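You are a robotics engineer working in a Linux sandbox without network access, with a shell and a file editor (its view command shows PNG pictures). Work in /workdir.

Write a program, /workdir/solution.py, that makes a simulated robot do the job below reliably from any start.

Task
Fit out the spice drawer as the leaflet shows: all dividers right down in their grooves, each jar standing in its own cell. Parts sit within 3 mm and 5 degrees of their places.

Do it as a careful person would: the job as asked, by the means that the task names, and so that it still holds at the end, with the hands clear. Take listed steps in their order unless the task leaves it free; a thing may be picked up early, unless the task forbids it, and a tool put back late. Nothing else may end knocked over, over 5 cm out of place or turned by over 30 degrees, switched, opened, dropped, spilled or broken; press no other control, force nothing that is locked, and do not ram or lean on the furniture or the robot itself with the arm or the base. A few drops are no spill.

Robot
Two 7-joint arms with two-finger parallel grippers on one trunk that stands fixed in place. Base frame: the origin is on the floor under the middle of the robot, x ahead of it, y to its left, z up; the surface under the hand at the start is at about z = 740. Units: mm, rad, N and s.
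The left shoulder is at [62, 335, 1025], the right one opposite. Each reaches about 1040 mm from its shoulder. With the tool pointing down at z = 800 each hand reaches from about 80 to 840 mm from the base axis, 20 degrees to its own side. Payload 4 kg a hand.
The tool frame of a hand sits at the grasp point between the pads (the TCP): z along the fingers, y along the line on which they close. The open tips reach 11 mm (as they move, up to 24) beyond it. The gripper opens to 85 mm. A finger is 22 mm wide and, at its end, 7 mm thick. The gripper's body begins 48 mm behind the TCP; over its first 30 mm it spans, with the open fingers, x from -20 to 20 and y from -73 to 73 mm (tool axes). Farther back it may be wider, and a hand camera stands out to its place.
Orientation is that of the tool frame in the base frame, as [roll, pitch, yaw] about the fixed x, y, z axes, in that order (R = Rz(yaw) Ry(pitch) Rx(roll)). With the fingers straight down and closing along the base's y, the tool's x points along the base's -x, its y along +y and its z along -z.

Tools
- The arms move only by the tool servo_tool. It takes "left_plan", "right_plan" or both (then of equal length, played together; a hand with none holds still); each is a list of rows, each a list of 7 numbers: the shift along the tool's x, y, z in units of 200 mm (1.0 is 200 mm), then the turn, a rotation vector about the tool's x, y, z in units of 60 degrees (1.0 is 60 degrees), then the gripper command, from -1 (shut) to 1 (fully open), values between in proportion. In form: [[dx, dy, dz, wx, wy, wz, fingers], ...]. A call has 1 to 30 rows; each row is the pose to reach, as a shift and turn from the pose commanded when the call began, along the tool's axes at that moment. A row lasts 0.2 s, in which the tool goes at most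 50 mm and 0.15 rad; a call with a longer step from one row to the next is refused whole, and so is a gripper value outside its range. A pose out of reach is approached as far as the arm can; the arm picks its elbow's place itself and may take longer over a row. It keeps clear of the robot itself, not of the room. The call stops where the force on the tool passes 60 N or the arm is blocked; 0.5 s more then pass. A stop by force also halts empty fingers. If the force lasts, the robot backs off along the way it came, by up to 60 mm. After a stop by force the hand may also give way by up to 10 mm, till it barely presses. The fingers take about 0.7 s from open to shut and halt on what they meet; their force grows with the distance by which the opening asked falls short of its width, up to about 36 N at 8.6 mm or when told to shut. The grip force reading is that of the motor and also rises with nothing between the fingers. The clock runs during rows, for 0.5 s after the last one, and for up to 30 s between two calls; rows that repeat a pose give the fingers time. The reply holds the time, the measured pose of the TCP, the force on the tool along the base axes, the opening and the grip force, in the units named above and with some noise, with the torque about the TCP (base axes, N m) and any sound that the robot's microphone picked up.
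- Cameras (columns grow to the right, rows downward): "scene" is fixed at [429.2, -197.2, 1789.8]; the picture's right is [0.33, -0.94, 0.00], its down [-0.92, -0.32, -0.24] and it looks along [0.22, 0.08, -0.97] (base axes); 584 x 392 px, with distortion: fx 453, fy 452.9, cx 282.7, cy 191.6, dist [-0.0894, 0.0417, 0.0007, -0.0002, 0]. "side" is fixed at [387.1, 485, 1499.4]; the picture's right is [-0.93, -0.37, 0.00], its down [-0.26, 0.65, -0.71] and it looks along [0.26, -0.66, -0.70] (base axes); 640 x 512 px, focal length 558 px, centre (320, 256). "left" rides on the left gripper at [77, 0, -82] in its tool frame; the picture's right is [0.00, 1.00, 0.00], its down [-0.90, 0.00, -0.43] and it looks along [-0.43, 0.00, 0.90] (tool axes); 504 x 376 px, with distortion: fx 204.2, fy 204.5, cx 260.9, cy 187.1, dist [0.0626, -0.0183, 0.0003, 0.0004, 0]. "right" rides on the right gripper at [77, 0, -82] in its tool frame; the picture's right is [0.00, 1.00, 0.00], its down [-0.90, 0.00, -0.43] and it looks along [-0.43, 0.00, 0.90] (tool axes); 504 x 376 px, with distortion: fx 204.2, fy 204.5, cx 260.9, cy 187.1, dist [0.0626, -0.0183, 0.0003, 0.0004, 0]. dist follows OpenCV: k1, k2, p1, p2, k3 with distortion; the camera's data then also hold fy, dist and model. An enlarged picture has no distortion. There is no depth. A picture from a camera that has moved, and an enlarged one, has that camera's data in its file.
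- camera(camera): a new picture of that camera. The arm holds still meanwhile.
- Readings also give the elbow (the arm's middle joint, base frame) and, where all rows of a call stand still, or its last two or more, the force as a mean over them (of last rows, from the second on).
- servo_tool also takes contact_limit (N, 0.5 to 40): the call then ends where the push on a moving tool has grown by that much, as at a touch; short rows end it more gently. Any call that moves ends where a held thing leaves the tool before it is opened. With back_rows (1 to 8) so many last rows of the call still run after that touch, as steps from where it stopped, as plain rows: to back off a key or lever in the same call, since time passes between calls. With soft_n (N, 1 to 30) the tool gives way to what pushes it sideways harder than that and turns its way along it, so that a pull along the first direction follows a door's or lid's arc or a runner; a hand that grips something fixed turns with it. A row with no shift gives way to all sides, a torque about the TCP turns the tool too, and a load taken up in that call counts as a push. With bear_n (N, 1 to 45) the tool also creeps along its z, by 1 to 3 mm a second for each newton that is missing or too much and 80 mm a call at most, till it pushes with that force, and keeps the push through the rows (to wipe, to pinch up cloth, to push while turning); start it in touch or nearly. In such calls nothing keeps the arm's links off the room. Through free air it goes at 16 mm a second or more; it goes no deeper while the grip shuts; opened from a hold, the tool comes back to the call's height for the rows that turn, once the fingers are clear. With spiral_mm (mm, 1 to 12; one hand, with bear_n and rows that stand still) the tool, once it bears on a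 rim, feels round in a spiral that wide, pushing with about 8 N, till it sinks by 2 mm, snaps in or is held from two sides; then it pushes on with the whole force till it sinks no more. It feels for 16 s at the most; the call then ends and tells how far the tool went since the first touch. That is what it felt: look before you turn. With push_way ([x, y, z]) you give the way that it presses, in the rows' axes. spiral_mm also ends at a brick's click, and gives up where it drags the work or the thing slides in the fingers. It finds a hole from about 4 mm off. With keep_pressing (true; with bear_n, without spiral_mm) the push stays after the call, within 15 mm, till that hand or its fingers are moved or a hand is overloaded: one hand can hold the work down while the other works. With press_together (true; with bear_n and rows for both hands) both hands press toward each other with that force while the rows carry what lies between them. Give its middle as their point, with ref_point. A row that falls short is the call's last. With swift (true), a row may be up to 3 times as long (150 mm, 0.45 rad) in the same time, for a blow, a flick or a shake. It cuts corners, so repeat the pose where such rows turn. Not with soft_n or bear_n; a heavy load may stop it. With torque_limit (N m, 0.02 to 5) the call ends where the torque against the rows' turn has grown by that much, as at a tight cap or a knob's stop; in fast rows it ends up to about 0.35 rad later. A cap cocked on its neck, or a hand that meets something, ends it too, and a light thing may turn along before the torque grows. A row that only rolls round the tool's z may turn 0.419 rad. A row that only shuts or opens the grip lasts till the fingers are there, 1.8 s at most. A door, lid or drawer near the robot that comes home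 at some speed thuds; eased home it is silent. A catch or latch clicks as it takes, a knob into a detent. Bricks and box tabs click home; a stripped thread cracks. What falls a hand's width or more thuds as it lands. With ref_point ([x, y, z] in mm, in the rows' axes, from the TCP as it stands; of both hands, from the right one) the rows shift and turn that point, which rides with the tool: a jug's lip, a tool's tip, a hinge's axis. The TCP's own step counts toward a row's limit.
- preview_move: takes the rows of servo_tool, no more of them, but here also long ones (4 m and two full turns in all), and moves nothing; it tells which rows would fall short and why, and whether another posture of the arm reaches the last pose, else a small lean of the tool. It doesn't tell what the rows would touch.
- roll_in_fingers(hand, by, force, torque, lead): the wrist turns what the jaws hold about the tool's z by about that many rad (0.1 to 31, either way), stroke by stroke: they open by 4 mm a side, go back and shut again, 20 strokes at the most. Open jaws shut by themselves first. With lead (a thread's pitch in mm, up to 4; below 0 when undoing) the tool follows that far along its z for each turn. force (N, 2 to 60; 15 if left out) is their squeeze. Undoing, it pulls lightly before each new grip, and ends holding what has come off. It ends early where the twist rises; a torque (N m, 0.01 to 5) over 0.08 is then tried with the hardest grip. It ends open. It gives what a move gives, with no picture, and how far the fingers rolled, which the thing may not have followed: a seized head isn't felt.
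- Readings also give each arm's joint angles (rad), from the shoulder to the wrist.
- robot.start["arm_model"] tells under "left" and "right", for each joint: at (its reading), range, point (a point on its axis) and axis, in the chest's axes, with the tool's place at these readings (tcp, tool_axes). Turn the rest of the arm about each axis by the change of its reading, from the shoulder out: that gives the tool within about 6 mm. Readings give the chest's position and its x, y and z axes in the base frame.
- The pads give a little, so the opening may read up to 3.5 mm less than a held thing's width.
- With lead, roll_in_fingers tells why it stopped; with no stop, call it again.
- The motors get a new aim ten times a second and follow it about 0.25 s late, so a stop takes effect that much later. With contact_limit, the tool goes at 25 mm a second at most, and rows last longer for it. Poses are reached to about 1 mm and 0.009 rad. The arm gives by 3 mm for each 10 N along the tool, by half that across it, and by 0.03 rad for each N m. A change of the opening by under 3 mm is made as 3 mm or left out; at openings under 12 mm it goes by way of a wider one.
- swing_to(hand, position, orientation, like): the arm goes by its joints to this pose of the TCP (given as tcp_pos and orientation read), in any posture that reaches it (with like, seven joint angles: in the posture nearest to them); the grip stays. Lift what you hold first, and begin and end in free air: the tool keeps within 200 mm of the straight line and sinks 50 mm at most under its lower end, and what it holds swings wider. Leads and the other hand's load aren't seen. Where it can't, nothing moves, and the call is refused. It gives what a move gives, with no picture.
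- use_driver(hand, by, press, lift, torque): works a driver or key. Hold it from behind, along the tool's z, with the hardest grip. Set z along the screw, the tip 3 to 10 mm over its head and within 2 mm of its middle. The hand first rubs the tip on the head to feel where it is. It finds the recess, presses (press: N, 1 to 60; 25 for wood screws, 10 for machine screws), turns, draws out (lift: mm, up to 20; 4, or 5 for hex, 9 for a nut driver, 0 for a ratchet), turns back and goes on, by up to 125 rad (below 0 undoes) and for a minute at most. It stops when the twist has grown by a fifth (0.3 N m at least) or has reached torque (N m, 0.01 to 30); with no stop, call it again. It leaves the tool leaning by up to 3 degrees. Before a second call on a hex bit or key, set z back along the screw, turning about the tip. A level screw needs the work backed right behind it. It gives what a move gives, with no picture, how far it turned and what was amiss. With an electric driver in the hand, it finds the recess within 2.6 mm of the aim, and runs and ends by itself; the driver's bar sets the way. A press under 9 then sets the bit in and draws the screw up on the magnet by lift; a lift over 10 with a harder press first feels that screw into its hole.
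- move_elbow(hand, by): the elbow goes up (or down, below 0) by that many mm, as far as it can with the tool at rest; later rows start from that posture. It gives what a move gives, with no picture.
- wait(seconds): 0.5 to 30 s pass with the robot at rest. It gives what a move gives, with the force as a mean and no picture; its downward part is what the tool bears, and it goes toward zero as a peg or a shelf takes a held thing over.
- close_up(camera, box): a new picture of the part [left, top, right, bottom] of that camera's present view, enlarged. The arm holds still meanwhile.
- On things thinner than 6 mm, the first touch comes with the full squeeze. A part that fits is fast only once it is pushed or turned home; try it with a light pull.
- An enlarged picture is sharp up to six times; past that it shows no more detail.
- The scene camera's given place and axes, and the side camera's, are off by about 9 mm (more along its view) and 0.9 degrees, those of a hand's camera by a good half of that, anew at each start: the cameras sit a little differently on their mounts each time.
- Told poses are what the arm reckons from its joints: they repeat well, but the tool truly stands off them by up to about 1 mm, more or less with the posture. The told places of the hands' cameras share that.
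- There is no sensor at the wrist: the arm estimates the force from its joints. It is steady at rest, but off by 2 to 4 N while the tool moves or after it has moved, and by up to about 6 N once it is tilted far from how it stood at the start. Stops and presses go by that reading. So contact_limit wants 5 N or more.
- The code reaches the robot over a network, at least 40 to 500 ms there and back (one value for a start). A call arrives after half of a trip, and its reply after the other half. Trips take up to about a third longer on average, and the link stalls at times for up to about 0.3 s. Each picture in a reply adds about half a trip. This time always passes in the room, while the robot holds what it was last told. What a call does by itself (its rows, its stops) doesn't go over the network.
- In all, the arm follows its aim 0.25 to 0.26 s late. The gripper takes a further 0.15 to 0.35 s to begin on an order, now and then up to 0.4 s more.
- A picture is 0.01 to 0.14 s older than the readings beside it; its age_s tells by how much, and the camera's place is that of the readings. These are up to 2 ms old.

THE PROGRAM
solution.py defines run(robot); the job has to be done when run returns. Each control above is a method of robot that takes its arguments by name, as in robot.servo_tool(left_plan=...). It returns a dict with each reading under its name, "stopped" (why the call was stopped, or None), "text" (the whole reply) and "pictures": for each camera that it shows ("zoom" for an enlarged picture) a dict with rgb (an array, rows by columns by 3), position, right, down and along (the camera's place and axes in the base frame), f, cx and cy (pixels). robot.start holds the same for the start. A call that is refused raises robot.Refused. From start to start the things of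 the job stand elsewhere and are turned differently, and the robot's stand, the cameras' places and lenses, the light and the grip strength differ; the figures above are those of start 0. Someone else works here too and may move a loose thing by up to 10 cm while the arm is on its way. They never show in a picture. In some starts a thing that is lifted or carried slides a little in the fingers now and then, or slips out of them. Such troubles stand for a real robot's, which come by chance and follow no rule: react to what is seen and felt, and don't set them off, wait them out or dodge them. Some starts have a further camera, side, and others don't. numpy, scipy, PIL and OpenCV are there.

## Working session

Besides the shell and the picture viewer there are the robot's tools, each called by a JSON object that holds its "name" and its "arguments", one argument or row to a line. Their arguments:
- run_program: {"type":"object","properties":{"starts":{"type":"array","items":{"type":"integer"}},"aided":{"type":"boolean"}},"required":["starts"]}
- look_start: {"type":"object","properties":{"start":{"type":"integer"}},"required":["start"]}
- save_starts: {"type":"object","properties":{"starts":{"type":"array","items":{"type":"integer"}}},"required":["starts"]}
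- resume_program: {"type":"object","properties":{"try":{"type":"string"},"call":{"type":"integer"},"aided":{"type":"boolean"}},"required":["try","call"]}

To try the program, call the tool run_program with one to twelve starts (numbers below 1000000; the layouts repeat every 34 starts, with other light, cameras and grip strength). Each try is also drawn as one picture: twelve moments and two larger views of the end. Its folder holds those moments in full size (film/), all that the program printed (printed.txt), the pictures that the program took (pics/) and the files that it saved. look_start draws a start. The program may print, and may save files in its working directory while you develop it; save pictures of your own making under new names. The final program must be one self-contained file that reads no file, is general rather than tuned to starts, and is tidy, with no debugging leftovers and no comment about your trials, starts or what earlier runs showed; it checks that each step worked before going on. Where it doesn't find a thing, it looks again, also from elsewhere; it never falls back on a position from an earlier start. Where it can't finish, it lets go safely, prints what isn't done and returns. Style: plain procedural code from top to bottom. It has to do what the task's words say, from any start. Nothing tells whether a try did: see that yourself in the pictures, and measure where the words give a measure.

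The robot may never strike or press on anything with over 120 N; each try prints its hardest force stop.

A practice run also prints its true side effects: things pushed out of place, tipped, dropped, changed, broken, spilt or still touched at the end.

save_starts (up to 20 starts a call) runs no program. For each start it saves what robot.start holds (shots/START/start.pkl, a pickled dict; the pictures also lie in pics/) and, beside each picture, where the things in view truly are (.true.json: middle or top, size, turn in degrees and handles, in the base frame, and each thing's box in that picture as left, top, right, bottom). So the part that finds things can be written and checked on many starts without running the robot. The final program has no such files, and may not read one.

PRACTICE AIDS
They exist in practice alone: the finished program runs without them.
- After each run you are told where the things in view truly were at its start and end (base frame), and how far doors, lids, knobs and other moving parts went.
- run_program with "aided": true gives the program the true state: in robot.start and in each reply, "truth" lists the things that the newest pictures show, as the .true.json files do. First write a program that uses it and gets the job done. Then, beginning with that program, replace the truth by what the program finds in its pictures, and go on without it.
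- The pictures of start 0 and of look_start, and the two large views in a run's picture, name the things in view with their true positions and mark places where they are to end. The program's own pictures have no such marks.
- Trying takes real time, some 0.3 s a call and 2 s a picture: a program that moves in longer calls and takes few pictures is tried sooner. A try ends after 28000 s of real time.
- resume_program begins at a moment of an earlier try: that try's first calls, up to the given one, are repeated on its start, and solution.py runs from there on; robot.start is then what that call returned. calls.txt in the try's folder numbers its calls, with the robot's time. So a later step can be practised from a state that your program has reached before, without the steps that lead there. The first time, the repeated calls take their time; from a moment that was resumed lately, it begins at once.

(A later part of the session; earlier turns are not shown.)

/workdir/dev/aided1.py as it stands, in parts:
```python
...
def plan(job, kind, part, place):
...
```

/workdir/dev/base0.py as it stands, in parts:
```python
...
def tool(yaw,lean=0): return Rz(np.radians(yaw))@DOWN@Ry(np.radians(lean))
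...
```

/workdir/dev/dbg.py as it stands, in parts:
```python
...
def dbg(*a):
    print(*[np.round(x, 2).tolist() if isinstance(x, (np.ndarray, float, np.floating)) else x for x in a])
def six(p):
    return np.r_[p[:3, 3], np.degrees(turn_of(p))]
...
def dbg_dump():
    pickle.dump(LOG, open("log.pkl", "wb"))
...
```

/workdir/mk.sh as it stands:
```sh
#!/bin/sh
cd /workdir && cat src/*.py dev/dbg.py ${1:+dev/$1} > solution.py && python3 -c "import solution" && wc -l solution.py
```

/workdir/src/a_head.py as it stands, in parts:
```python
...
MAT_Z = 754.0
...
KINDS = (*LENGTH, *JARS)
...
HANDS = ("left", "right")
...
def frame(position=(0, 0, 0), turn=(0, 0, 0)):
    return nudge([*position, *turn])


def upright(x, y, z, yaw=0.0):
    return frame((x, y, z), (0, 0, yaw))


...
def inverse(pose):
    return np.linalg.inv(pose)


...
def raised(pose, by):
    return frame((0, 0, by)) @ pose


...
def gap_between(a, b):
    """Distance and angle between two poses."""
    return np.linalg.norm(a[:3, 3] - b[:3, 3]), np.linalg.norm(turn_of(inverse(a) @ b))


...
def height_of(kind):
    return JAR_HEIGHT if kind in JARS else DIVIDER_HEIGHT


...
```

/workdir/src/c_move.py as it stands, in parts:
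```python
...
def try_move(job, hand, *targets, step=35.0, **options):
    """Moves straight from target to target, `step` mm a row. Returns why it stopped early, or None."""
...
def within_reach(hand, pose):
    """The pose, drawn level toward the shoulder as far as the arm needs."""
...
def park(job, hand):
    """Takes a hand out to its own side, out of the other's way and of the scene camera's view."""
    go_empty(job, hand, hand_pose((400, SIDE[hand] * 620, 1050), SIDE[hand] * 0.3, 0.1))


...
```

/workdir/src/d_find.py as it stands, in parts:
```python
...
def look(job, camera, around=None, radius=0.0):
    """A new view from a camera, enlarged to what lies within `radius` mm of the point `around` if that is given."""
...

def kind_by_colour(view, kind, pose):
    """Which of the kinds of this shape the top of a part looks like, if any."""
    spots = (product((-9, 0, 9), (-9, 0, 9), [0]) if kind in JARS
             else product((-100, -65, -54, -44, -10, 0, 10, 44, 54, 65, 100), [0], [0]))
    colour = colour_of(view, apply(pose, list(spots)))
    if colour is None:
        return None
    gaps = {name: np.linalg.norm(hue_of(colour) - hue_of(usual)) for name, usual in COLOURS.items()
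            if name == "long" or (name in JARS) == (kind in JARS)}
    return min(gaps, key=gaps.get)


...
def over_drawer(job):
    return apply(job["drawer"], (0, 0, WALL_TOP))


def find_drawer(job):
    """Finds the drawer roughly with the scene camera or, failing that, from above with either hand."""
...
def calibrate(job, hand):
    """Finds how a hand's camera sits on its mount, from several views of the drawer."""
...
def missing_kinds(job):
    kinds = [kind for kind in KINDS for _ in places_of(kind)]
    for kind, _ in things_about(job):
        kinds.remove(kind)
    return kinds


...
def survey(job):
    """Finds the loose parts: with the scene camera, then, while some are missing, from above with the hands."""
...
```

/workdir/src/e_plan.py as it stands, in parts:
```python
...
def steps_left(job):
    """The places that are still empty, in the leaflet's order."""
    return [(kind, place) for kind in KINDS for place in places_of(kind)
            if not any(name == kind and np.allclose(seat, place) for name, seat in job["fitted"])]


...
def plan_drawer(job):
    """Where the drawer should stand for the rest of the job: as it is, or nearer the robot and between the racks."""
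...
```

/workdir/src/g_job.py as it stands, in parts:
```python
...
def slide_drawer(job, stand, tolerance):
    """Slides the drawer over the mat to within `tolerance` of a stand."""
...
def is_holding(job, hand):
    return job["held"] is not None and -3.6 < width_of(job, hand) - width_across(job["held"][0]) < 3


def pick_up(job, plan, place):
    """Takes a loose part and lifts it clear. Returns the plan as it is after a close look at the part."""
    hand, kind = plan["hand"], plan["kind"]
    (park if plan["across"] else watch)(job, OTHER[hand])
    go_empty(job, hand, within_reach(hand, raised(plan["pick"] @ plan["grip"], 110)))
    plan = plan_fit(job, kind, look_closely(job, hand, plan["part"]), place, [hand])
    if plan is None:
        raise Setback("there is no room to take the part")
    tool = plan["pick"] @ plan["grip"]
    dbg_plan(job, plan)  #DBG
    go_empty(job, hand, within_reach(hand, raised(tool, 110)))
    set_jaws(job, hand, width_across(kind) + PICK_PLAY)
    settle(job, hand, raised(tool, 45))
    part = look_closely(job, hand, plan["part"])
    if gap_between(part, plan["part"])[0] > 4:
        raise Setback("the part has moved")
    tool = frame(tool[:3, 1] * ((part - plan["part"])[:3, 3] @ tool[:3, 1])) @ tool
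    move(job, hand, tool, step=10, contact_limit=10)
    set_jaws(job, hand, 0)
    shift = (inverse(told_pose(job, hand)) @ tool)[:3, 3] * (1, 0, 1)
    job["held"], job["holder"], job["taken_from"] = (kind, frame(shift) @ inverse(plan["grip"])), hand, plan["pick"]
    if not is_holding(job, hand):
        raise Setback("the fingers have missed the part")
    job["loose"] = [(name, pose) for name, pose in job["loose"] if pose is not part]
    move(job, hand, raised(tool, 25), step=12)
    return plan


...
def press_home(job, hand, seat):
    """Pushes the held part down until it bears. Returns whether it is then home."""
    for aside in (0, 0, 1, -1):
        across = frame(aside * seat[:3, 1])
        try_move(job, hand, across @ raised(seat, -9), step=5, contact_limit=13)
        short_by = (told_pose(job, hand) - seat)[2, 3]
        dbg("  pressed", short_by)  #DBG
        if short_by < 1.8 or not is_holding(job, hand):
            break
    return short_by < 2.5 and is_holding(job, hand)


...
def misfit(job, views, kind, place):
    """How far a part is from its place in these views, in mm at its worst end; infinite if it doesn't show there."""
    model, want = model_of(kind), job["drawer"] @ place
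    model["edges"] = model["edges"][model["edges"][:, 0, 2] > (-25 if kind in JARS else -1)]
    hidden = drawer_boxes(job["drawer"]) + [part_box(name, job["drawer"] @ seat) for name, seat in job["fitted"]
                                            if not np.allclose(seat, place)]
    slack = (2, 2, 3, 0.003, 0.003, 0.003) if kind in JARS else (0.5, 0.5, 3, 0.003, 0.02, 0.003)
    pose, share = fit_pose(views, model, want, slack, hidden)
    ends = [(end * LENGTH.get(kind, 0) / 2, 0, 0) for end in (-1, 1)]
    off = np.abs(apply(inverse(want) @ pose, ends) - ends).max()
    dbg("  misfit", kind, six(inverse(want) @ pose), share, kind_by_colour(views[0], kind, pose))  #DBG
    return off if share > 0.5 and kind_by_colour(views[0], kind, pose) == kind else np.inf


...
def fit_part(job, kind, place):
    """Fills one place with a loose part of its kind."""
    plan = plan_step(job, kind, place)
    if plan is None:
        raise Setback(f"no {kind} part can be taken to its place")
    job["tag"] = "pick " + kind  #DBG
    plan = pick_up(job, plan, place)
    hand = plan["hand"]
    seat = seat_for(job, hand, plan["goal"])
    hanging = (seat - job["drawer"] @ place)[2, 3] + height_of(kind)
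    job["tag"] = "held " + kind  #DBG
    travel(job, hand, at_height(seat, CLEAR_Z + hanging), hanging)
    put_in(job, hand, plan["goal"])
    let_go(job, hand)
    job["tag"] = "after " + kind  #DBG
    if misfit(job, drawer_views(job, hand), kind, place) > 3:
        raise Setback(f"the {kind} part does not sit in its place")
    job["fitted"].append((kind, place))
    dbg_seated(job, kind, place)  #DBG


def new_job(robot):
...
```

View /workdir/tmp/a.png

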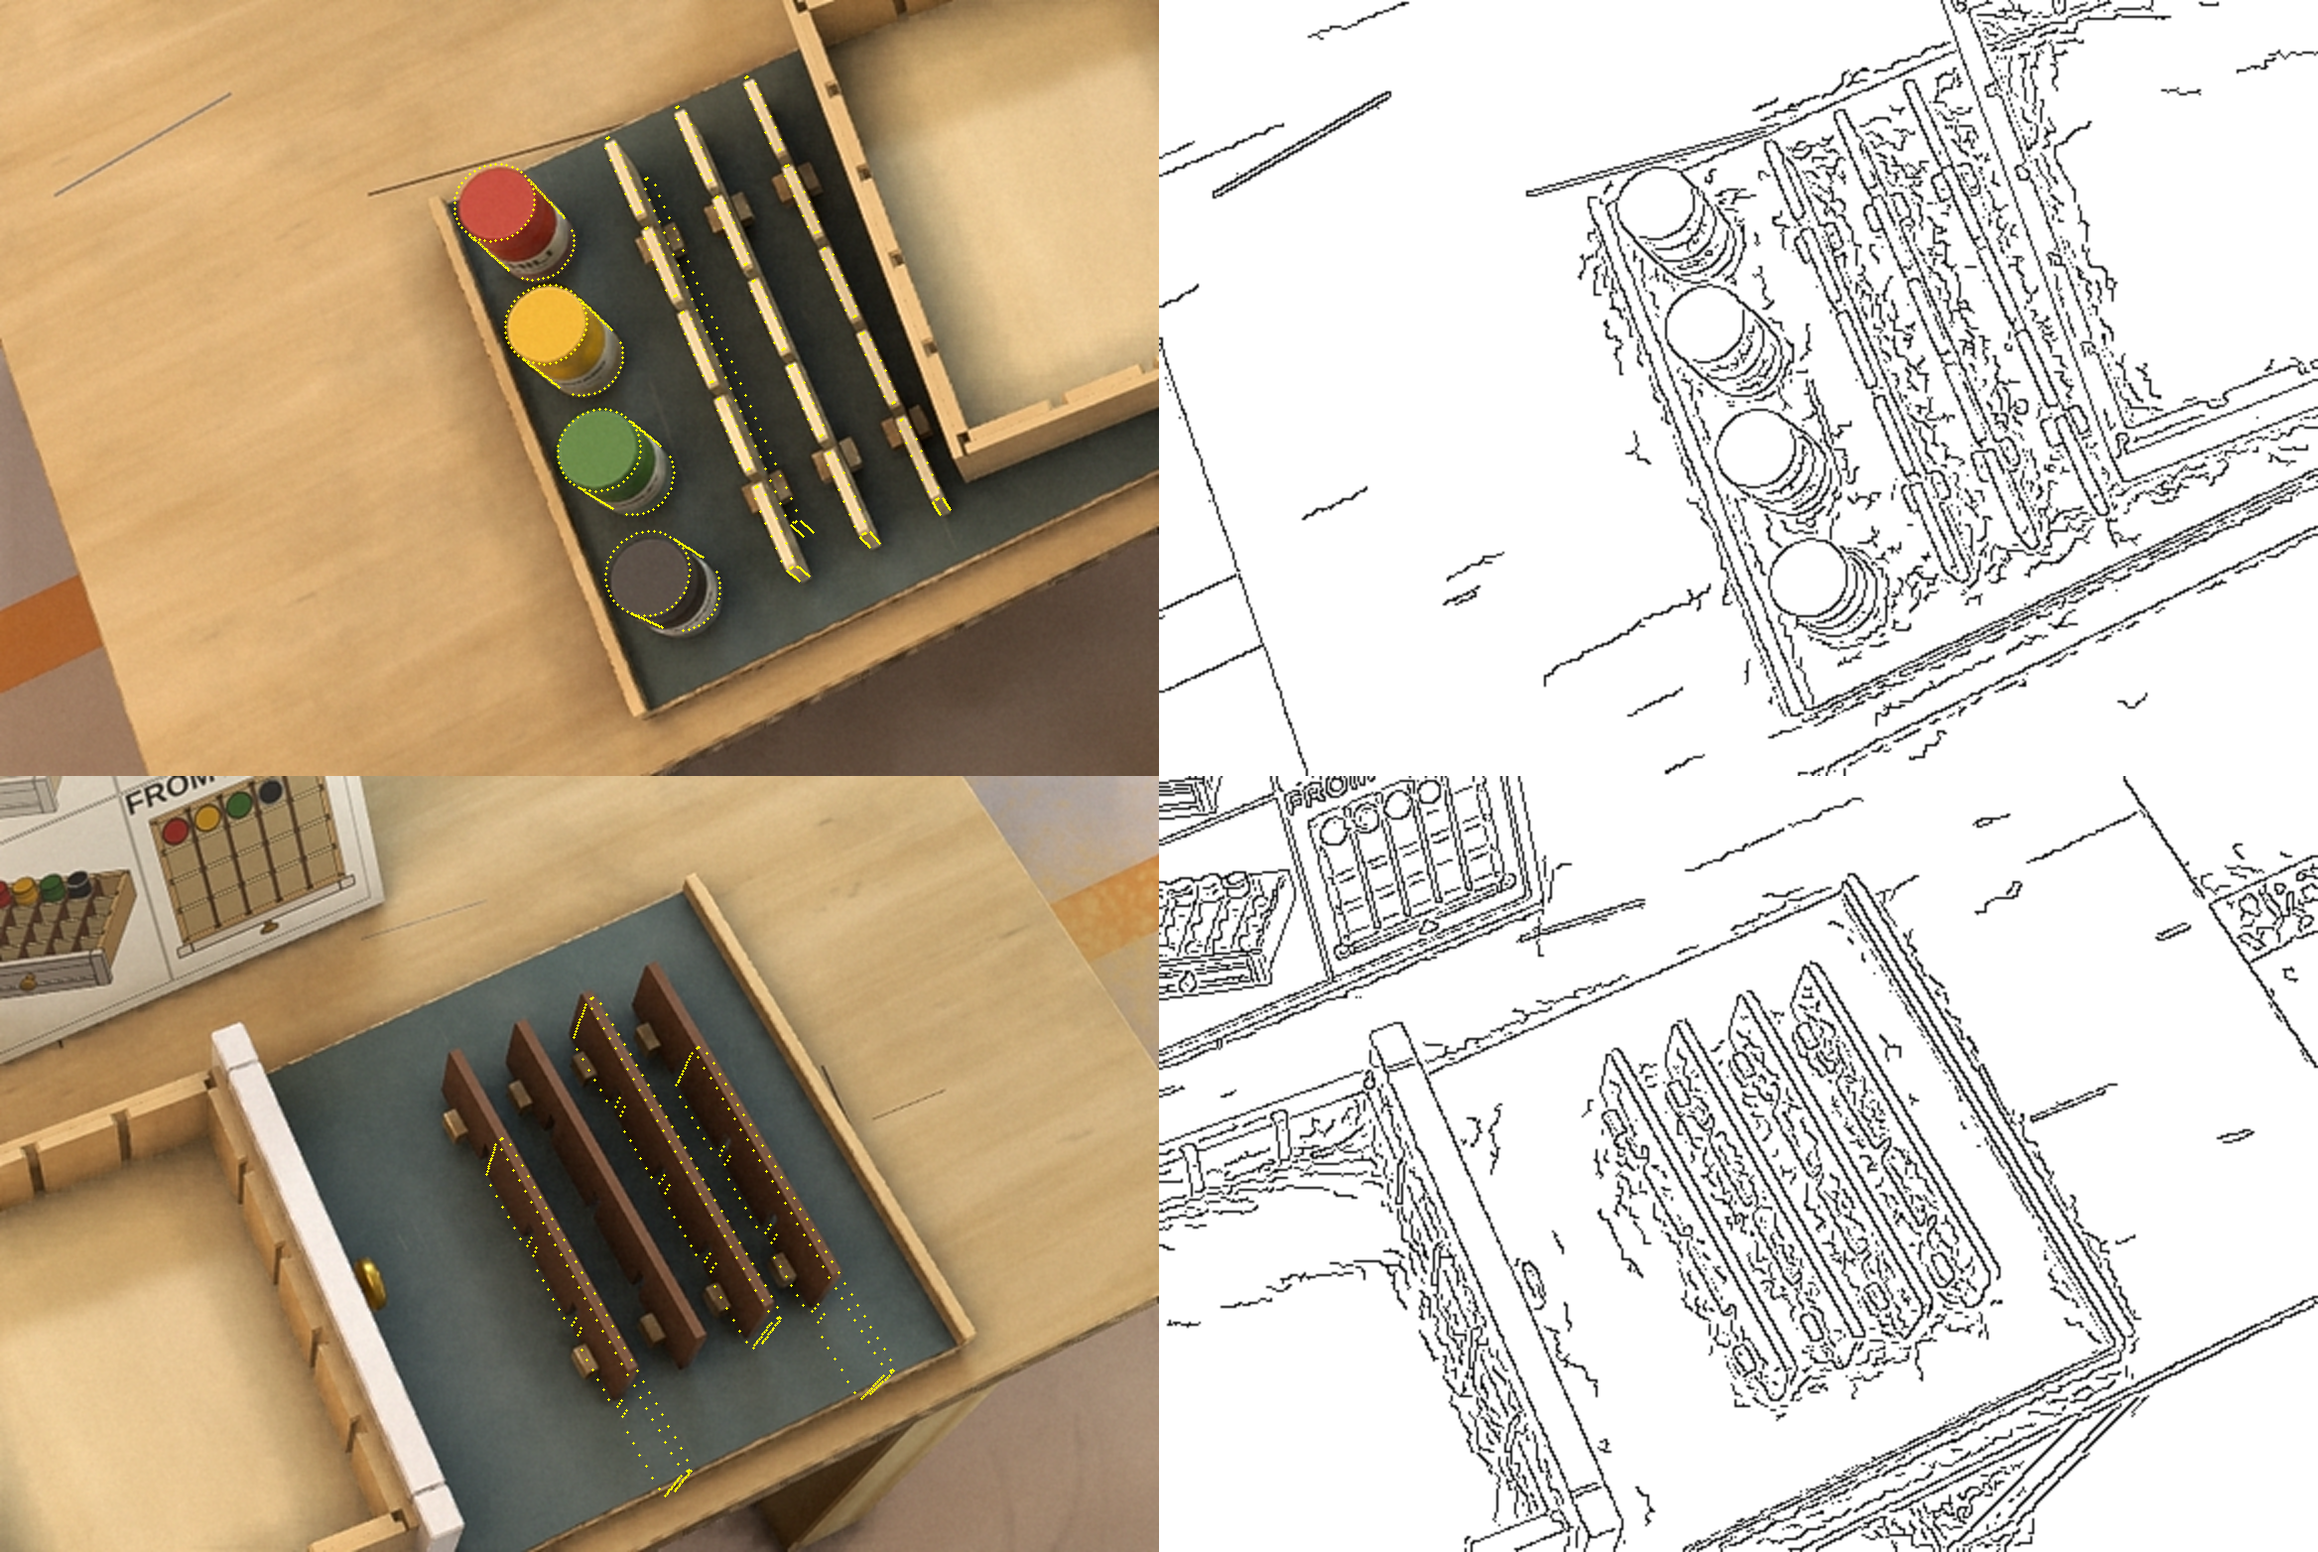

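```bash
cd /workdir && python3 - <<'E'
p='src/d_find.py'; s=open(p).read()
s=s.replace('''def kind_by_colour(view, kind, pose):
    """Which of the kinds of this shape the top of a part looks like, if any."""''','''def kind_by_colour(view, kind, pose):
    """Which of the kinds of this shape the top of a part looks like, if any."""''')
open(p,'w').write(s)
p='src/g_job.py'; s=open(p).read()
s=s.replace('''    dbg("  misfit", kind, six(inverse(want) @ pose), share, kind_by_colour(views[0], kind, pose))  #DBG
    return off if share > 0.5 and kind_by_colour(views[0], kind, pose) == kind else np.inf''','''    dbg("  misfit", kind, six(inverse(want) @ pose), share, [kind_by_colour(v, kind, pose) for v in views])  #DBG
    return off if share > 0.5 and any(kind_by_colour(view, kind, pose) == kind for view in views) else np.inf''')
s=s.replace("kind, place) > 3:","kind, place) > 4:")
s=s.replace("if short_by < 1.8 or","if short_by < 2.5 or").replace("return short_by < 2.5 and","return short_by < 3.5 and")
s=s.replace('''    tool = frame(tool[:3, 1] * ((part - plan["part"])[:3, 3] @ tool[:3, 1])) @ tool
''','''    tool = frame((part - plan["part"])[:3, 3]) @ tool
''').replace('''plan["part"])[0] > 4:''','''plan["part"])[0] > 8:''')
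open(p,'w').write(s)
E
cat > dev/run2.py <<'E'

def true_loose(job):
    job["loose"] = []
    for t in job["truth0"]:
        kind = t["name"].split()[0]
        if kind in KINDS:
            job["loose"].append((kind, upright(*t["centre"][:2], MAT_Z + height_of(kind), np.radians(t["yaw"]))))


def run(robot):
    job = new_job(robot)
    job["truth"] = job["truth0"] = robot.start.get("truth")
    try:
        job["tag"] = "find"; find_drawer(job)
        job["tag"] = "calib"
        for hand in HANDS: calibrate(job, hand)
        job["home"] = job["drawer"]
        job["tag"] = "survey"; survey(job)
        dbg("missing", missing_kinds(job))
        job["truth0"] = look_truth(job)
        true_loose(job)
        dbg("missing", missing_kinds(job))
        job["tag"] = "slide"; stand = plan_drawer(job); dbg("STAND", (stand - job["drawer"])[:2, 3]); slide_drawer(job, stand, 8)
        setbacks = 0
        while steps_left(job):
            fit_part(job, *steps_left(job)[0])
        job["tag"] = "back"
        if gap_between(job["home"], job["drawer"])[0] > 35: slide_drawer(job, job["home"], 25)
        for hand in HANDS: park(job, hand)
        print("DONE")
    except Setback as e:
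        print("TROUBLE", job["now"]["time"], job["tag"], e)
        if not (job["held"] and is_holding(job, job["holder"])):
            job["held"] = None; job["tag"] = "drop"
            for hand in sorted(HANDS, key=lambda h: job["aim"][h][2, 3]): try_move(job, hand, within_reach(hand, raised(job["aim"][hand], 60))); park(job, hand)
            look(job, "scene", over_drawer(job), 500)
        print([t for t in job["truth"] or [] if t["tilt"]])
    finally:
        dbg_dump(); print(" " * 3000)

def look_truth(job):
    look(job, "scene")
    return job["truth"]
E
python3 - <<'E'
import sys; sys.path.insert(0,'/workdir/dev')
import pickle
L=pickle.load(open('/workdir/runs/011_start14/log.pkl','rb'))
for t in L[0]['truth']: print({k:v for k,v in t.items()})
E
./mk.sh run2.py
```

```text
{'name': 'spice drawer', 'centre': [736.0, -85.0, 800.0], 'size': [314.0, 274.0, 92.0], 'yaw': -4.0, 'tilt': 0, 'foot_top_z': [754.0, 846.0]}
{'name': 'long divider', 'centre': [726.0, 79.0, 782.0], 'size': [270.0, 6.0, 56.0], 'yaw': 0.0, 'tilt': 0, 'foot_top_z': [754.0, 810.0]}
{'name': 'long divider', 'centre': [727.0, 122.0, 782.0], 'size': [270.0, 6.0, 56.0], 'yaw': 0.0, 'tilt': 0, 'foot_top_z': [754.0, 810.0]}
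{'name': 'long divider', 'centre': [727.0, 165.0, 782.0], 'size': [270.0, 6.0, 56.0], 'yaw': 0.0, 'tilt': 0, 'foot_top_z': [754.0, 810.0]}
{'name': 'short divider', 'centre': [723.0, -321.0, 782.0], 'size': [216.0, 6.0, 56.0], 'yaw': 0.0, 'tilt': 0, 'foot_top_z': [754.0, 810.0]}
{'name': 'short divider', 'centre': [722.0, -364.0, 782.0], 'size': [216.0, 6.0, 56.0], 'yaw': 0.0, 'tilt': 0, 'foot_top_z': [754.0, 810.0]}
{'name': 'short divider', 'centre': [722.0, -407.0, 782.0], 'size': [216.0, 6.0, 56.0], 'yaw': 0.0, 'tilt': 0, 'foot_top_z': [754.0, 810.0]}
{'name': 'short divider', 'centre': [722.0, -450.0, 782.0], 'size': [216.0, 6.0, 56.0], 'yaw': 0.0, 'tilt': 0, 'foot_top_z': [754.0, 810.0]}
{'name': 'chili jar', 'centre': [841.0, 230.0, 799.0], 'size': [44.0, 44.0, 90.0], 'yaw': -110.0, 'tilt': 0, 'foot_top_z': [754.0, 844.0]}
{'name': 'mustard jar', 'centre': [765.0, 231.0, 799.0], 'size': [44.0, 44.0, 90.0], 'yaw': -98.0, 'tilt': 0, 'foot_top_z': [754.0, 844.0]}
{'name': 'parsley jar', 'centre': [689.0, 231.0, 799.0], 'size': [44.0, 44.0, 90.0], 'yaw': -86.0, 'tilt': 0, 'foot_top_z': [754.0, 844.0]}
{'name': 'pepper jar', 'centre': [613.0, 232.0, 799.0], 'size': [44.0, 44.0, 90.0], 'yaw': -74.0, 'tilt': 0, 'foot_top_z': [754.0, 844.0]}
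1264 solution.py
```

{"name": "run_program", "arguments": {
  "starts": [3,4,6,7,8,11,12,13,15,16,17,18],
  "aided": true
}}

```text
start 3: the program ran to its end; ended at 32 s after 11 calls; force stops 0; side effects: none; picture: runs/012_start3/film.png
truly, at the start (base frame, mm): spice drawer middle [692.0, 30.0, 800.0], turned 174.0 degrees; long divider middle [743.0, 234.0, 782.0], turned -2.0 degrees; long divider middle [744.0, 277.0, 782.0], turned -2.0 degrees; long divider middle [746.0, 320.0, 782.0], turned -2.0 degrees; short divider middle [729.0, -165.0, 782.0], turned -2.0 degrees; short divider middle [727.0, -208.0, 782.0], turned -2.0 degrees; short divider middle [726.0, -251.0, 782.0], turned -2.0 degrees; short divider middle [724.0, -294.0, 782.0], turned -2.0 degrees; chili jar middle [862.0, 382.0, 799.0], turned -112.0 degrees; mustard jar middle [786.0, 385.0, 799.0], turned -100.0 degrees; parsley jar middle [710.0, 388.0, 799.0], turned -88.0 degrees; pepper jar middle [634.0, 390.0, 799.0], turned -76.0 degrees
truly, at the end (base frame, mm): spice drawer middle [692.0, 30.0, 800.0], turned 174.0 degrees; long divider middle [743.0, 234.0, 782.0], turned -2.0 degrees; long divider middle [744.0, 277.0, 782.0], turned -2.0 degrees; long divider middle [746.0, 320.0, 782.0], turned -2.0 degrees; short divider middle [729.0, -165.0, 782.0], turned -2.0 degrees; short divider middle [727.0, -208.0, 782.0], turned -2.0 degrees; short divider middle [726.0, -251.0, 782.0], turned -2.0 degrees; short divider middle [724.0, -294.0, 782.0], turned -2.0 degrees; chili jar middle [862.0, 382.0, 799.0], turned -112.0 degrees; mustard jar middle [786.0, 385.0, 799.0], turned -100.0 degrees; parsley jar middle [710.0, 388.0,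 799.0], turned -88.0 degrees; pepper jar middle [634.0, 390.0, 799.0], turned -76.0 degrees

start 4: the program ran to its end; ended at 143 s after 53 calls; force stops 0; side effects: none; picture: runs/012_start4/film.png
truly, at the start (base frame, mm): spice drawer middle [708.0, -153.0, 800.0], turned 96.0 degrees; long divider middle [738.0, 30.0, 782.0], turned 3.0 degrees; long divider middle [736.0, 73.0, 782.0], turned 3.0 degrees; long divider middle [734.0, 116.0, 782.0], turned 3.0 degrees; short divider middle [759.0, -369.0, 782.0], turned 3.0 degrees; short divider middle [762.0, -412.0, 782.0], turned 3.0 degrees; short divider middle [764.0, -455.0, 782.0], turned 3.0 degrees; short divider middle [766.0, -498.0, 782.0], turned 3.0 degrees; chili jar middle [844.0, 188.0, 799.0], turned -107.0 degrees; mustard jar middle [753.0, 200.0, 799.0], turned -89.0 degrees; parsley jar middle [692.0, 180.0, 799.0], turned -83.0 degrees; pepper jar middle [616.0, 176.0, 799.0], turned -71.0 degrees; spice drawer kit board middle [749.0, -170.0, 754.0], turned -87.0 degrees
truly, at the end (base frame, mm): spice drawer middle [709.0, -167.0, 800.0], turned 96.0 degrees; long divider middle [738.0, 30.0, 782.0], turned 3.0 degrees; long divider middle [736.0, 73.0, 782.0], turned 3.0 degrees; long divider middle [734.0, 116.0, 782.0], turned 3.0 degrees; short divider middle [759.0, -369.0, 782.0], turned 3.0 degrees; short divider middle [762.0, -412.0, 782.0], turned 3.0 degrees; short divider middle [764.0, -455.0, 782.0], turned 3.0 degrees; short divider middle [766.0, -498.0, 782.0], turned 3.0 degrees; chili jar middle [844.0, 188.0, 799.0], turned -107.0 degrees; mustard jar middle [753.0, 200.0, 799.0], turned -89.0 degrees; parsley jar middle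 [692.0, 180.0, 799.0], turned -83.0 degrees; pepper jar middle [616.0, 176.0, 799.0], turned -71.0 degrees

start 6: the program ran to its end; ended at 59 s after 20 calls; force stops 0; side effects: none; picture: runs/012_start6/film.png
truly, at the start (base frame, mm): spice drawer middle [695.0, -18.0, 800.0], turned -88.0 degrees; long divider middle [684.0, 182.0, 782.0], turned 2.0 degrees; long divider middle [682.0, 225.0, 782.0], turned 2.0 degrees; long divider middle [681.0, 268.0, 782.0], turned 2.0 degrees; short divider middle [697.0, -218.0, 782.0], turned 2.0 degrees; short divider middle [698.0, -261.0, 782.0], turned 2.0 degrees; short divider middle [700.0, -304.0, 782.0], turned 2.0 degrees; short divider middle [701.0, -347.0, 782.0], turned 2.0 degrees; chili jar middle [793.0, 337.0, 799.0], turned -108.0 degrees; mustard jar middle [713.0, 352.0, 799.0], turned 15.0 degrees; parsley jar middle [641.0, 332.0, 799.0], turned -84.0 degrees; pepper jar middle [565.0, 330.0, 799.0], turned -72.0 degrees; spice drawer kit board middle [690.0, -18.0, 754.0], turned -88.0 degrees
truly, at the end (base frame, mm): spice drawer middle [695.0, -18.0, 800.0], turned -88.0 degrees; long divider middle [684.0, 182.0, 782.0], turned 2.0 degrees; long divider middle [682.0, 225.0, 782.0], turned 2.0 degrees; long divider middle [681.0, 268.0, 782.0], turned 2.0 degrees; short divider middle [697.0, -218.0, 782.0], turned 2.0 degrees; short divider middle [698.0, -261.0, 782.0], turned 2.0 degrees; short divider middle [700.0, -304.0, 782.0], turned 2.0 degrees; short divider middle [701.0, -347.0, 782.0], turned 2.0 degrees; chili jar middle [793.0, 337.0, 799.0], turned -108.0 degrees; mustard jar middle [713.0, 352.0, 799.0], turned 15.0 degrees; parsley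 jar middle [641.0, 332.0, 799.0], turned -84.0 degrees; pepper jar middle [565.0, 330.0, 799.0], turned -72.0 degrees

start 7: the program ran to its end; ended at 117 s after 51 calls; force stops 0; side effects: none; picture: runs/012_start7/film.png
truly, at the start (base frame, mm): spice drawer middle [693.0, -93.0, 800.0], turned -91.0 degrees; long divider middle [691.0, 107.0, 782.0], turned -1.0 degrees; long divider middle [691.0, 150.0, 782.0], turned -1.0 degrees; long divider middle [692.0, 193.0, 782.0], turned -1.0 degrees; short divider middle [685.0, -293.0, 782.0], turned -1.0 degrees; short divider middle [685.0, -336.0, 782.0], turned -1.0 degrees; short divider middle [684.0, -379.0, 782.0], turned -1.0 degrees; short divider middle [684.0, -422.0, 782.0], turned -1.0 degrees; chili jar middle [817.0, 252.0, 799.0], turned -80.0 degrees; mustard jar middle [731.0, 258.0, 799.0], turned -99.0 degrees; parsley jar middle [655.0, 259.0, 799.0], turned -87.0 degrees; pepper jar middle [579.0, 260.0, 799.0], turned -75.0 degrees; spice drawer kit board middle [688.0, -93.0, 754.0], turned -91.0 degrees
truly, at the end (base frame, mm): spice drawer middle [653.0, -94.0, 800.0], turned -91.0 degrees; long divider middle [691.0, 107.0, 782.0], turned -1.0 degrees; long divider middle [691.0, 150.0, 782.0], turned -1.0 degrees; long divider middle [692.0, 193.0, 782.0], turned -1.0 degrees; short divider middle [685.0, -293.0, 782.0], turned -1.0 degrees; short divider middle [685.0, -336.0, 782.0], turned -1.0 degrees; short divider middle [684.0, -379.0, 782.0], turned -1.0 degrees; short divider middle [684.0, -422.0, 782.0], turned -1.0 degrees; chili jar middle [817.0, 252.0, 799.0], turned -80.0 degrees; mustard jar middle [731.0, 258.0, 799.0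], turned -99.0 degrees; parsley jar middle [655.0, 259.0, 799.0], turned -87.0 degrees; pepper jar middle [579.0, 260.0, 799.0], turned -75.0 degrees

start 8: the program ran to its end; ended at 211 s after 108 calls; force stops 0; side effects: none; picture: runs/012_start8/film.png
truly, at the start (base frame, mm): spice drawer middle [693.0, -50.0, 800.0], turned -89.0 degrees; long divider middle [685.0, 150.0, 782.0], turned 1.0 degrees; long divider middle [685.0, 193.0, 782.0], turned 1.0 degrees; long divider middle [684.0, 236.0, 782.0], turned 1.0 degrees; short divider middle [691.0, -250.0, 782.0], turned 1.0 degrees; short divider middle [692.0, -293.0, 782.0], turned 1.0 degrees; short divider middle [692.0, -336.0, 782.0], turned 1.0 degrees; short divider middle [693.0, -379.0, 782.0], turned 1.0 degrees; chili jar middle [797.0, 304.0, 799.0], turned -109.0 degrees; mustard jar middle [721.0, 302.0, 799.0], turned -97.0 degrees; parsley jar middle [650.0, 289.0, 799.0], turned -95.0 degrees; pepper jar middle [569.0, 300.0, 799.0], turned -73.0 degrees
truly, at the end (base frame, mm): spice drawer middle [668.0, -51.0, 800.0], turned -89.0 degrees; long divider middle [688.0, -51.0, 794.0], turned -90.0 degrees; long divider middle [742.0, -51.0, 794.0], turned -89.0 degrees; long divider middle [684.0, 236.0, 782.0], turned 1.0 degrees; short divider middle [691.0, -250.0, 782.0], turned 1.0 degrees; short divider middle [692.0, -293.0, 782.0], turned 1.0 degrees; short divider middle [692.0, -336.0, 782.0], turned 1.0 degrees; short divider middle [693.0, -379.0, 782.0], turned 1.0 degrees; chili jar middle [797.0, 304.0, 799.0], turned -109.0 degrees; mustard jar middle [721.0, 302.0, 799.0], turned -97.0 degrees; parsley jar middle [650.0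, 289.0, 799.0], turned -95.0 degrees; pepper jar middle [569.0, 300.0, 799.0], turned -73.0 degrees

start 11: the program ran to its end; ended at 569 s after 360 calls; force stops 0; side effects: none; picture: runs/012_start11/film.png
truly, at the start (base frame, mm): spice drawer middle [609.0, -3.0, 800.0], turned 2.0 degrees; long divider middle [585.0, 155.0, 782.0], turned 2.0 degrees; long divider middle [583.0, 198.0, 782.0], turned 2.0 degrees; long divider middle [582.0, 241.0, 782.0], turned 2.0 degrees; short divider middle [597.0, -245.0, 782.0], turned 2.0 degrees; short divider middle [598.0, -288.0, 782.0], turned 2.0 degrees; short divider middle [599.0, -331.0, 782.0], turned 2.0 degrees; short divider middle [600.0, -374.0, 782.0], turned 2.0 degrees; chili jar middle [694.0, 310.0, 799.0], turned -108.0 degrees; mustard jar middle [618.0, 308.0, 799.0], turned -96.0 degrees; parsley jar middle [549.0, 315.0, 799.0], turned 155.0 degrees; pepper jar middle [466.0, 303.0, 799.0], turned -72.0 degrees; spice drawer kit board middle [591.0, -45.0, 754.0], turned -88.0 degrees
truly, at the end (base frame, mm): spice drawer middle [608.0, -17.0, 800.0], turned 2.0 degrees; long divider middle [610.0, -50.0, 794.0], turned 2.0 degrees; long divider middle [608.0, 4.0, 794.0], turned 2.0 degrees; long divider middle [606.0, 57.0, 794.0], turned 2.0 degrees; short divider middle [688.0, 6.0, 794.0], turned 92.0 degrees; short divider middle [580.0, 2.0, 794.0], turned 92.0 degrees; short divider middle [526.0, 0.0, 794.0], turned 92.0 degrees; short divider middle [634.0, 4.0, 794.0], turned 92.0 degrees; chili jar middle [498.0, 82.0, 811.0], turned -119.0 degrees; mustard jar middle [549.0, 80.0, 811.0], turned -106.0 degrees; parsley jar middle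 [603.0, 85.0, 811.0], turned 146.0 degrees; pepper jar middle [466.0, 303.0, 799.0], turned -72.0 degrees

start 12: the program ran to its end; ended at 137 s after 61 calls; force stops 0; side effects: none; picture: runs/012_start12/film.png
truly, at the start (base frame, mm): spice drawer middle [752.0, -77.0, 800.0], turned -86.0 degrees; long divider middle [732.0, 122.0, 782.0], turned 4.0 degrees; long divider middle [729.0, 165.0, 782.0], turned 4.0 degrees; long divider middle [726.0, 208.0, 782.0], turned 4.0 degrees; short divider middle [762.0, -276.0, 782.0], turned 4.0 degrees; short divider middle [765.0, -319.0, 782.0], turned 4.0 degrees; short divider middle [768.0, -362.0, 782.0], turned 4.0 degrees; short divider middle [771.0, -405.0, 782.0], turned 4.0 degrees; chili jar middle [835.0, 282.0, 799.0], turned -106.0 degrees; mustard jar middle [761.0, 262.0, 799.0], turned 166.0 degrees; parsley jar middle [671.0, 283.0, 799.0], turned 97.0 degrees; pepper jar middle [608.0, 266.0, 799.0], turned -70.0 degrees; spice drawer kit board middle [747.0, -77.0, 754.0], turned -86.0 degrees
truly, at the end (base frame, mm): spice drawer middle [668.0, -81.0, 800.0], turned -86.0 degrees; long divider middle [732.0, 122.0, 782.0], turned 4.0 degrees; long divider middle [729.0, 165.0, 782.0], turned 4.0 degrees; long divider middle [726.0, 208.0, 782.0], turned 4.0 degrees; short divider middle [762.0, -276.0, 782.0], turned 4.0 degrees; short divider middle [765.0, -319.0, 782.0], turned 4.0 degrees; short divider middle [768.0, -362.0, 782.0], turned 4.0 degrees; short divider middle [771.0, -405.0, 782.0], turned 4.0 degrees; chili jar middle [835.0, 282.0, 799.0], turned -106.0 degrees; mustard jar middle [761.0, 262.0, 799.0], turned 166.0 degrees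; parsley jar middle [671.0, 283.0, 799.0], turned 97.0 degrees; pepper jar middle [608.0, 266.0, 799.0], turned -70.0 degrees

start 13: the program ran to its end; ended at 443 s after 274 calls; force stops 0; side effects: none; picture: runs/012_start13/film.png
truly, at the start (base frame, mm): spice drawer middle [703.0, -123.0, 800.0], turned -9.0 degrees; long divider middle [708.0, 78.0, 782.0], turned 1.0 degrees; long divider middle [707.0, 121.0, 782.0], turned 1.0 degrees; long divider middle [706.0, 164.0, 782.0], turned 1.0 degrees; short divider middle [715.0, -322.0, 782.0], turned 1.0 degrees; short divider middle [716.0, -365.0, 782.0], turned 1.0 degrees; short divider middle [717.0, -408.0, 782.0], turned 1.0 degrees; short divider middle [717.0, -451.0, 782.0], turned 1.0 degrees; chili jar middle [812.0, 212.0, 799.0], turned -1.0 degrees; mustard jar middle [743.0, 231.0, 799.0], turned -97.0 degrees; parsley jar middle [660.0, 223.0, 799.0], turned -68.0 degrees; pepper jar middle [591.0, 228.0, 799.0], turned -73.0 degrees; spice drawer kit board middle [711.0, -122.0, 754.0], turned -89.0 degrees
truly, at the end (base frame, mm): spice drawer middle [693.0, -121.0, 800.0], turned -8.0 degrees; long divider middle [696.0, -101.0, 794.0], turned -8.0 degrees; long divider middle [703.0, -48.0, 794.0], turned -8.0 degrees; long divider middle [688.0, -155.0, 794.0], turned -8.0 degrees; short divider middle [615.0, -90.0, 794.0], turned 82.0 degrees; short divider middle [668.0, -98.0, 794.0], turned 82.0 degrees; short divider middle [722.0, -105.0, 794.0], turned 82.0 degrees; short divider middle [775.0, -113.0, 794.0], turned 82.0 degrees; chili jar middle [598.0, -8.0, 811.0], turned -7.0 degrees; mustard jar middle [743.0, 231.0, 799.0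], turned -97.0 degrees; parsley jar middle [660.0, 223.0, 799.0], turned -68.0 degrees; pepper jar middle [591.0, 228.0, 799.0], turned -73.0 degrees

start 15: the program ran to its end; ended at 151 s after 55 calls; force stops 0; side effects: none; picture: runs/012_start15/film.png
truly, at the start (base frame, mm): spice drawer middle [700.0, -106.0, 800.0], turned -89.0 degrees; long divider middle [692.0, 93.0, 782.0], turned 1.0 degrees; long divider middle [692.0, 136.0, 782.0], turned 1.0 degrees; long divider middle [691.0, 179.0, 782.0], turned 1.0 degrees; short divider middle [697.0, -307.0, 782.0], turned 1.0 degrees; short divider middle [698.0, -350.0, 782.0], turned 1.0 degrees; short divider middle [698.0, -393.0, 782.0], turned 1.0 degrees; short divider middle [699.0, -436.0, 782.0], turned 1.0 degrees; chili jar middle [800.0, 233.0, 799.0], turned 3.0 degrees; mustard jar middle [728.0, 246.0, 799.0], turned -97.0 degrees; parsley jar middle [652.0, 245.0, 799.0], turned -85.0 degrees; pepper jar middle [559.0, 252.0, 799.0], turned -140.0 degrees; spice drawer kit board middle [695.0, -107.0, 754.0], turned -89.0 degrees
truly, at the end (base frame, mm): spice drawer middle [661.0, -108.0, 800.0], turned -90.0 degrees; long divider middle [693.0, 94.0, 782.0], turned 1.0 degrees; long divider middle [691.0, 136.0, 782.0], turned 1.0 degrees; long divider middle [691.0, 179.0, 782.0], turned 1.0 degrees; short divider middle [697.0, -307.0, 782.0], turned 1.0 degrees; short divider middle [698.0, -350.0, 782.0], turned 1.0 degrees; short divider middle [698.0, -393.0, 782.0], turned 1.0 degrees; short divider middle [699.0, -436.0, 782.0], turned 1.0 degrees; chili jar middle [800.0, 233.0, 799.0], turned 3.0 degrees; mustard jar middle [728.0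, 246.0, 799.0], turned -97.0 degrees; parsley jar middle [652.0, 245.0, 799.0], turned -85.0 degrees; pepper jar middle [559.0, 252.0, 799.0], turned -140.0 degrees

start 16: the program ran to its end; ended at 176 s after 84 calls; force stops 0; side effects: none; picture: runs/012_start16/film.png
truly, at the start (base frame, mm): spice drawer middle [715.0, -160.0, 800.0], turned -89.0 degrees; long divider middle [705.0, 40.0, 782.0], turned 1.0 degrees; long divider middle [704.0, 83.0, 782.0], turned 1.0 degrees; long divider middle [703.0, 126.0, 782.0], turned 1.0 degrees; short divider middle [715.0, -360.0, 782.0], turned 1.0 degrees; short divider middle [716.0, -403.0, 782.0], turned 1.0 degrees; short divider middle [717.0, -446.0, 782.0], turned 1.0 degrees; short divider middle [718.0, -489.0, 782.0], turned 1.0 degrees; chili jar middle [816.0, 195.0, 799.0], turned -109.0 degrees; mustard jar middle [740.0, 193.0, 799.0], turned -97.0 degrees; parsley jar middle [664.0, 191.0, 799.0], turned -85.0 degrees; pepper jar middle [588.0, 189.0, 799.0], turned -73.0 degrees
truly, at the end (base frame, mm): spice drawer middle [660.0, -161.0, 800.0], turned -89.0 degrees; long divider middle [735.0, -160.0, 794.0], turned 91.0 degrees; long divider middle [704.0, 83.0, 782.0], turned 1.0 degrees; long divider middle [703.0, 126.0, 782.0], turned 1.0 degrees; short divider middle [715.0, -360.0, 782.0], turned 1.0 degrees; short divider middle [716.0, -403.0, 782.0], turned 1.0 degrees; short divider middle [717.0, -446.0, 782.0], turned 1.0 degrees; short divider middle [718.0, -489.0, 782.0], turned 1.0 degrees; chili jar middle [815.0, 195.0, 799.0], turned -109.0 degrees; mustard jar middle [740.0, 193.0, 799.0], turned -97.0 degrees; parsley jar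 middle [664.0, 191.0, 799.0], turned -85.0 degrees; pepper jar middle [588.0, 189.0, 799.0], turned -73.0 degrees

start 17: the program ran to its end; ended at 229 s after 105 calls; force stops 0; side effects: none; picture: runs/012_start17/film.png
truly, at the start (base frame, mm): spice drawer middle [691.0, -77.0, 800.0], turned -87.0 degrees; long divider middle [676.0, 122.0, 782.0], turned 3.0 degrees; long divider middle [674.0, 165.0, 782.0], turned 3.0 degrees; long divider middle [672.0, 208.0, 782.0], turned 3.0 degrees; short divider middle [696.0, -277.0, 782.0], turned 3.0 degrees; short divider middle [698.0, -320.0, 782.0], turned 3.0 degrees; short divider middle [700.0, -363.0, 782.0], turned 3.0 degrees; short divider middle [702.0, -406.0, 782.0], turned 3.0 degrees; chili jar middle [782.0, 280.0, 799.0], turned -107.0 degrees; mustard jar middle [694.0, 289.0, 799.0], turned 31.0 degrees; parsley jar middle [627.0, 250.0, 799.0], turned -169.0 degrees; pepper jar middle [554.0, 268.0, 799.0], turned -71.0 degrees; spice drawer kit board middle [686.0, -78.0, 754.0], turned -87.0 degrees
truly, at the end (base frame, mm): spice drawer middle [666.0, -79.0, 800.0], turned -88.0 degrees; long divider middle [687.0, -78.0, 794.0], turned -88.0 degrees; long divider middle [741.0, -75.0, 794.0], turned -88.0 degrees; long divider middle [672.0, 208.0, 782.0], turned 3.0 degrees; short divider middle [696.0, -277.0, 782.0], turned 3.0 degrees; short divider middle [698.0, -320.0, 782.0], turned 3.0 degrees; short divider middle [700.0, -363.0, 782.0], turned 3.0 degrees; short divider middle [702.0, -406.0, 782.0], turned 3.0 degrees; chili jar middle [782.0, 280.0, 799.0], turned -107.0 degrees; mustard jar middle [694.0, 289.0, 799.0], turned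 31.0 degrees; parsley jar middle [627.0, 250.0, 799.0], turned -169.0 degrees; pepper jar middle [554.0, 268.0, 799.0], turned -71.0 degrees

start 18: the program ran to its end; ended at 433 s after 272 calls; force stops 0; side effects: none; picture: runs/012_start18/film.png
truly, at the start (base frame, mm): spice drawer middle [732.0, -15.0, 800.0], turned -89.0 degrees; long divider middle [724.0, 185.0, 782.0], turned 1.0 degrees; long divider middle [724.0, 228.0, 782.0], turned 1.0 degrees; long divider middle [723.0, 271.0, 782.0], turned 1.0 degrees; short divider middle [730.0, -215.0, 782.0], turned 1.0 degrees; short divider middle [731.0, -258.0, 782.0], turned 1.0 degrees; short divider middle [731.0, -301.0, 782.0], turned 1.0 degrees; short divider middle [732.0, -344.0, 782.0], turned 1.0 degrees; chili jar middle [836.0, 338.0, 799.0], turned -109.0 degrees; mustard jar middle [760.0, 337.0, 799.0], turned -97.0 degrees; parsley jar middle [682.0, 320.0, 799.0], turned 80.0 degrees; pepper jar middle [608.0, 335.0, 799.0], turned -73.0 degrees; spice drawer kit board middle [727.0, -15.0, 754.0], turned -89.0 degrees
truly, at the end (base frame, mm): spice drawer middle [677.0, -17.0, 800.0], turned -90.0 degrees; long divider middle [697.0, -17.0, 794.0], turned -90.0 degrees; long divider middle [751.0, -17.0, 794.0], turned -90.0 degrees; long divider middle [643.0, -17.0, 794.0], turned -90.0 degrees; short divider middle [697.0, -98.0, 794.0], turned 0.0 degrees; short divider middle [697.0, -44.0, 794.0], turned 0.0 degrees; short divider middle [697.0, 64.0, 794.0], turned 0.0 degrees; short divider middle [696.0, 10.0, 794.0], turned 0.0 degrees; chili jar middle [777.0, 89.0, 811.0], turned -107.0 degrees; mustard jar middle [760.0,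 337.0, 799.0], turned -97.0 degrees; parsley jar middle [682.0, 320.0, 799.0], turned 80.0 degrees; pepper jar middle [608.0, 335.0, 799.0], turned -73.0 degrees
```

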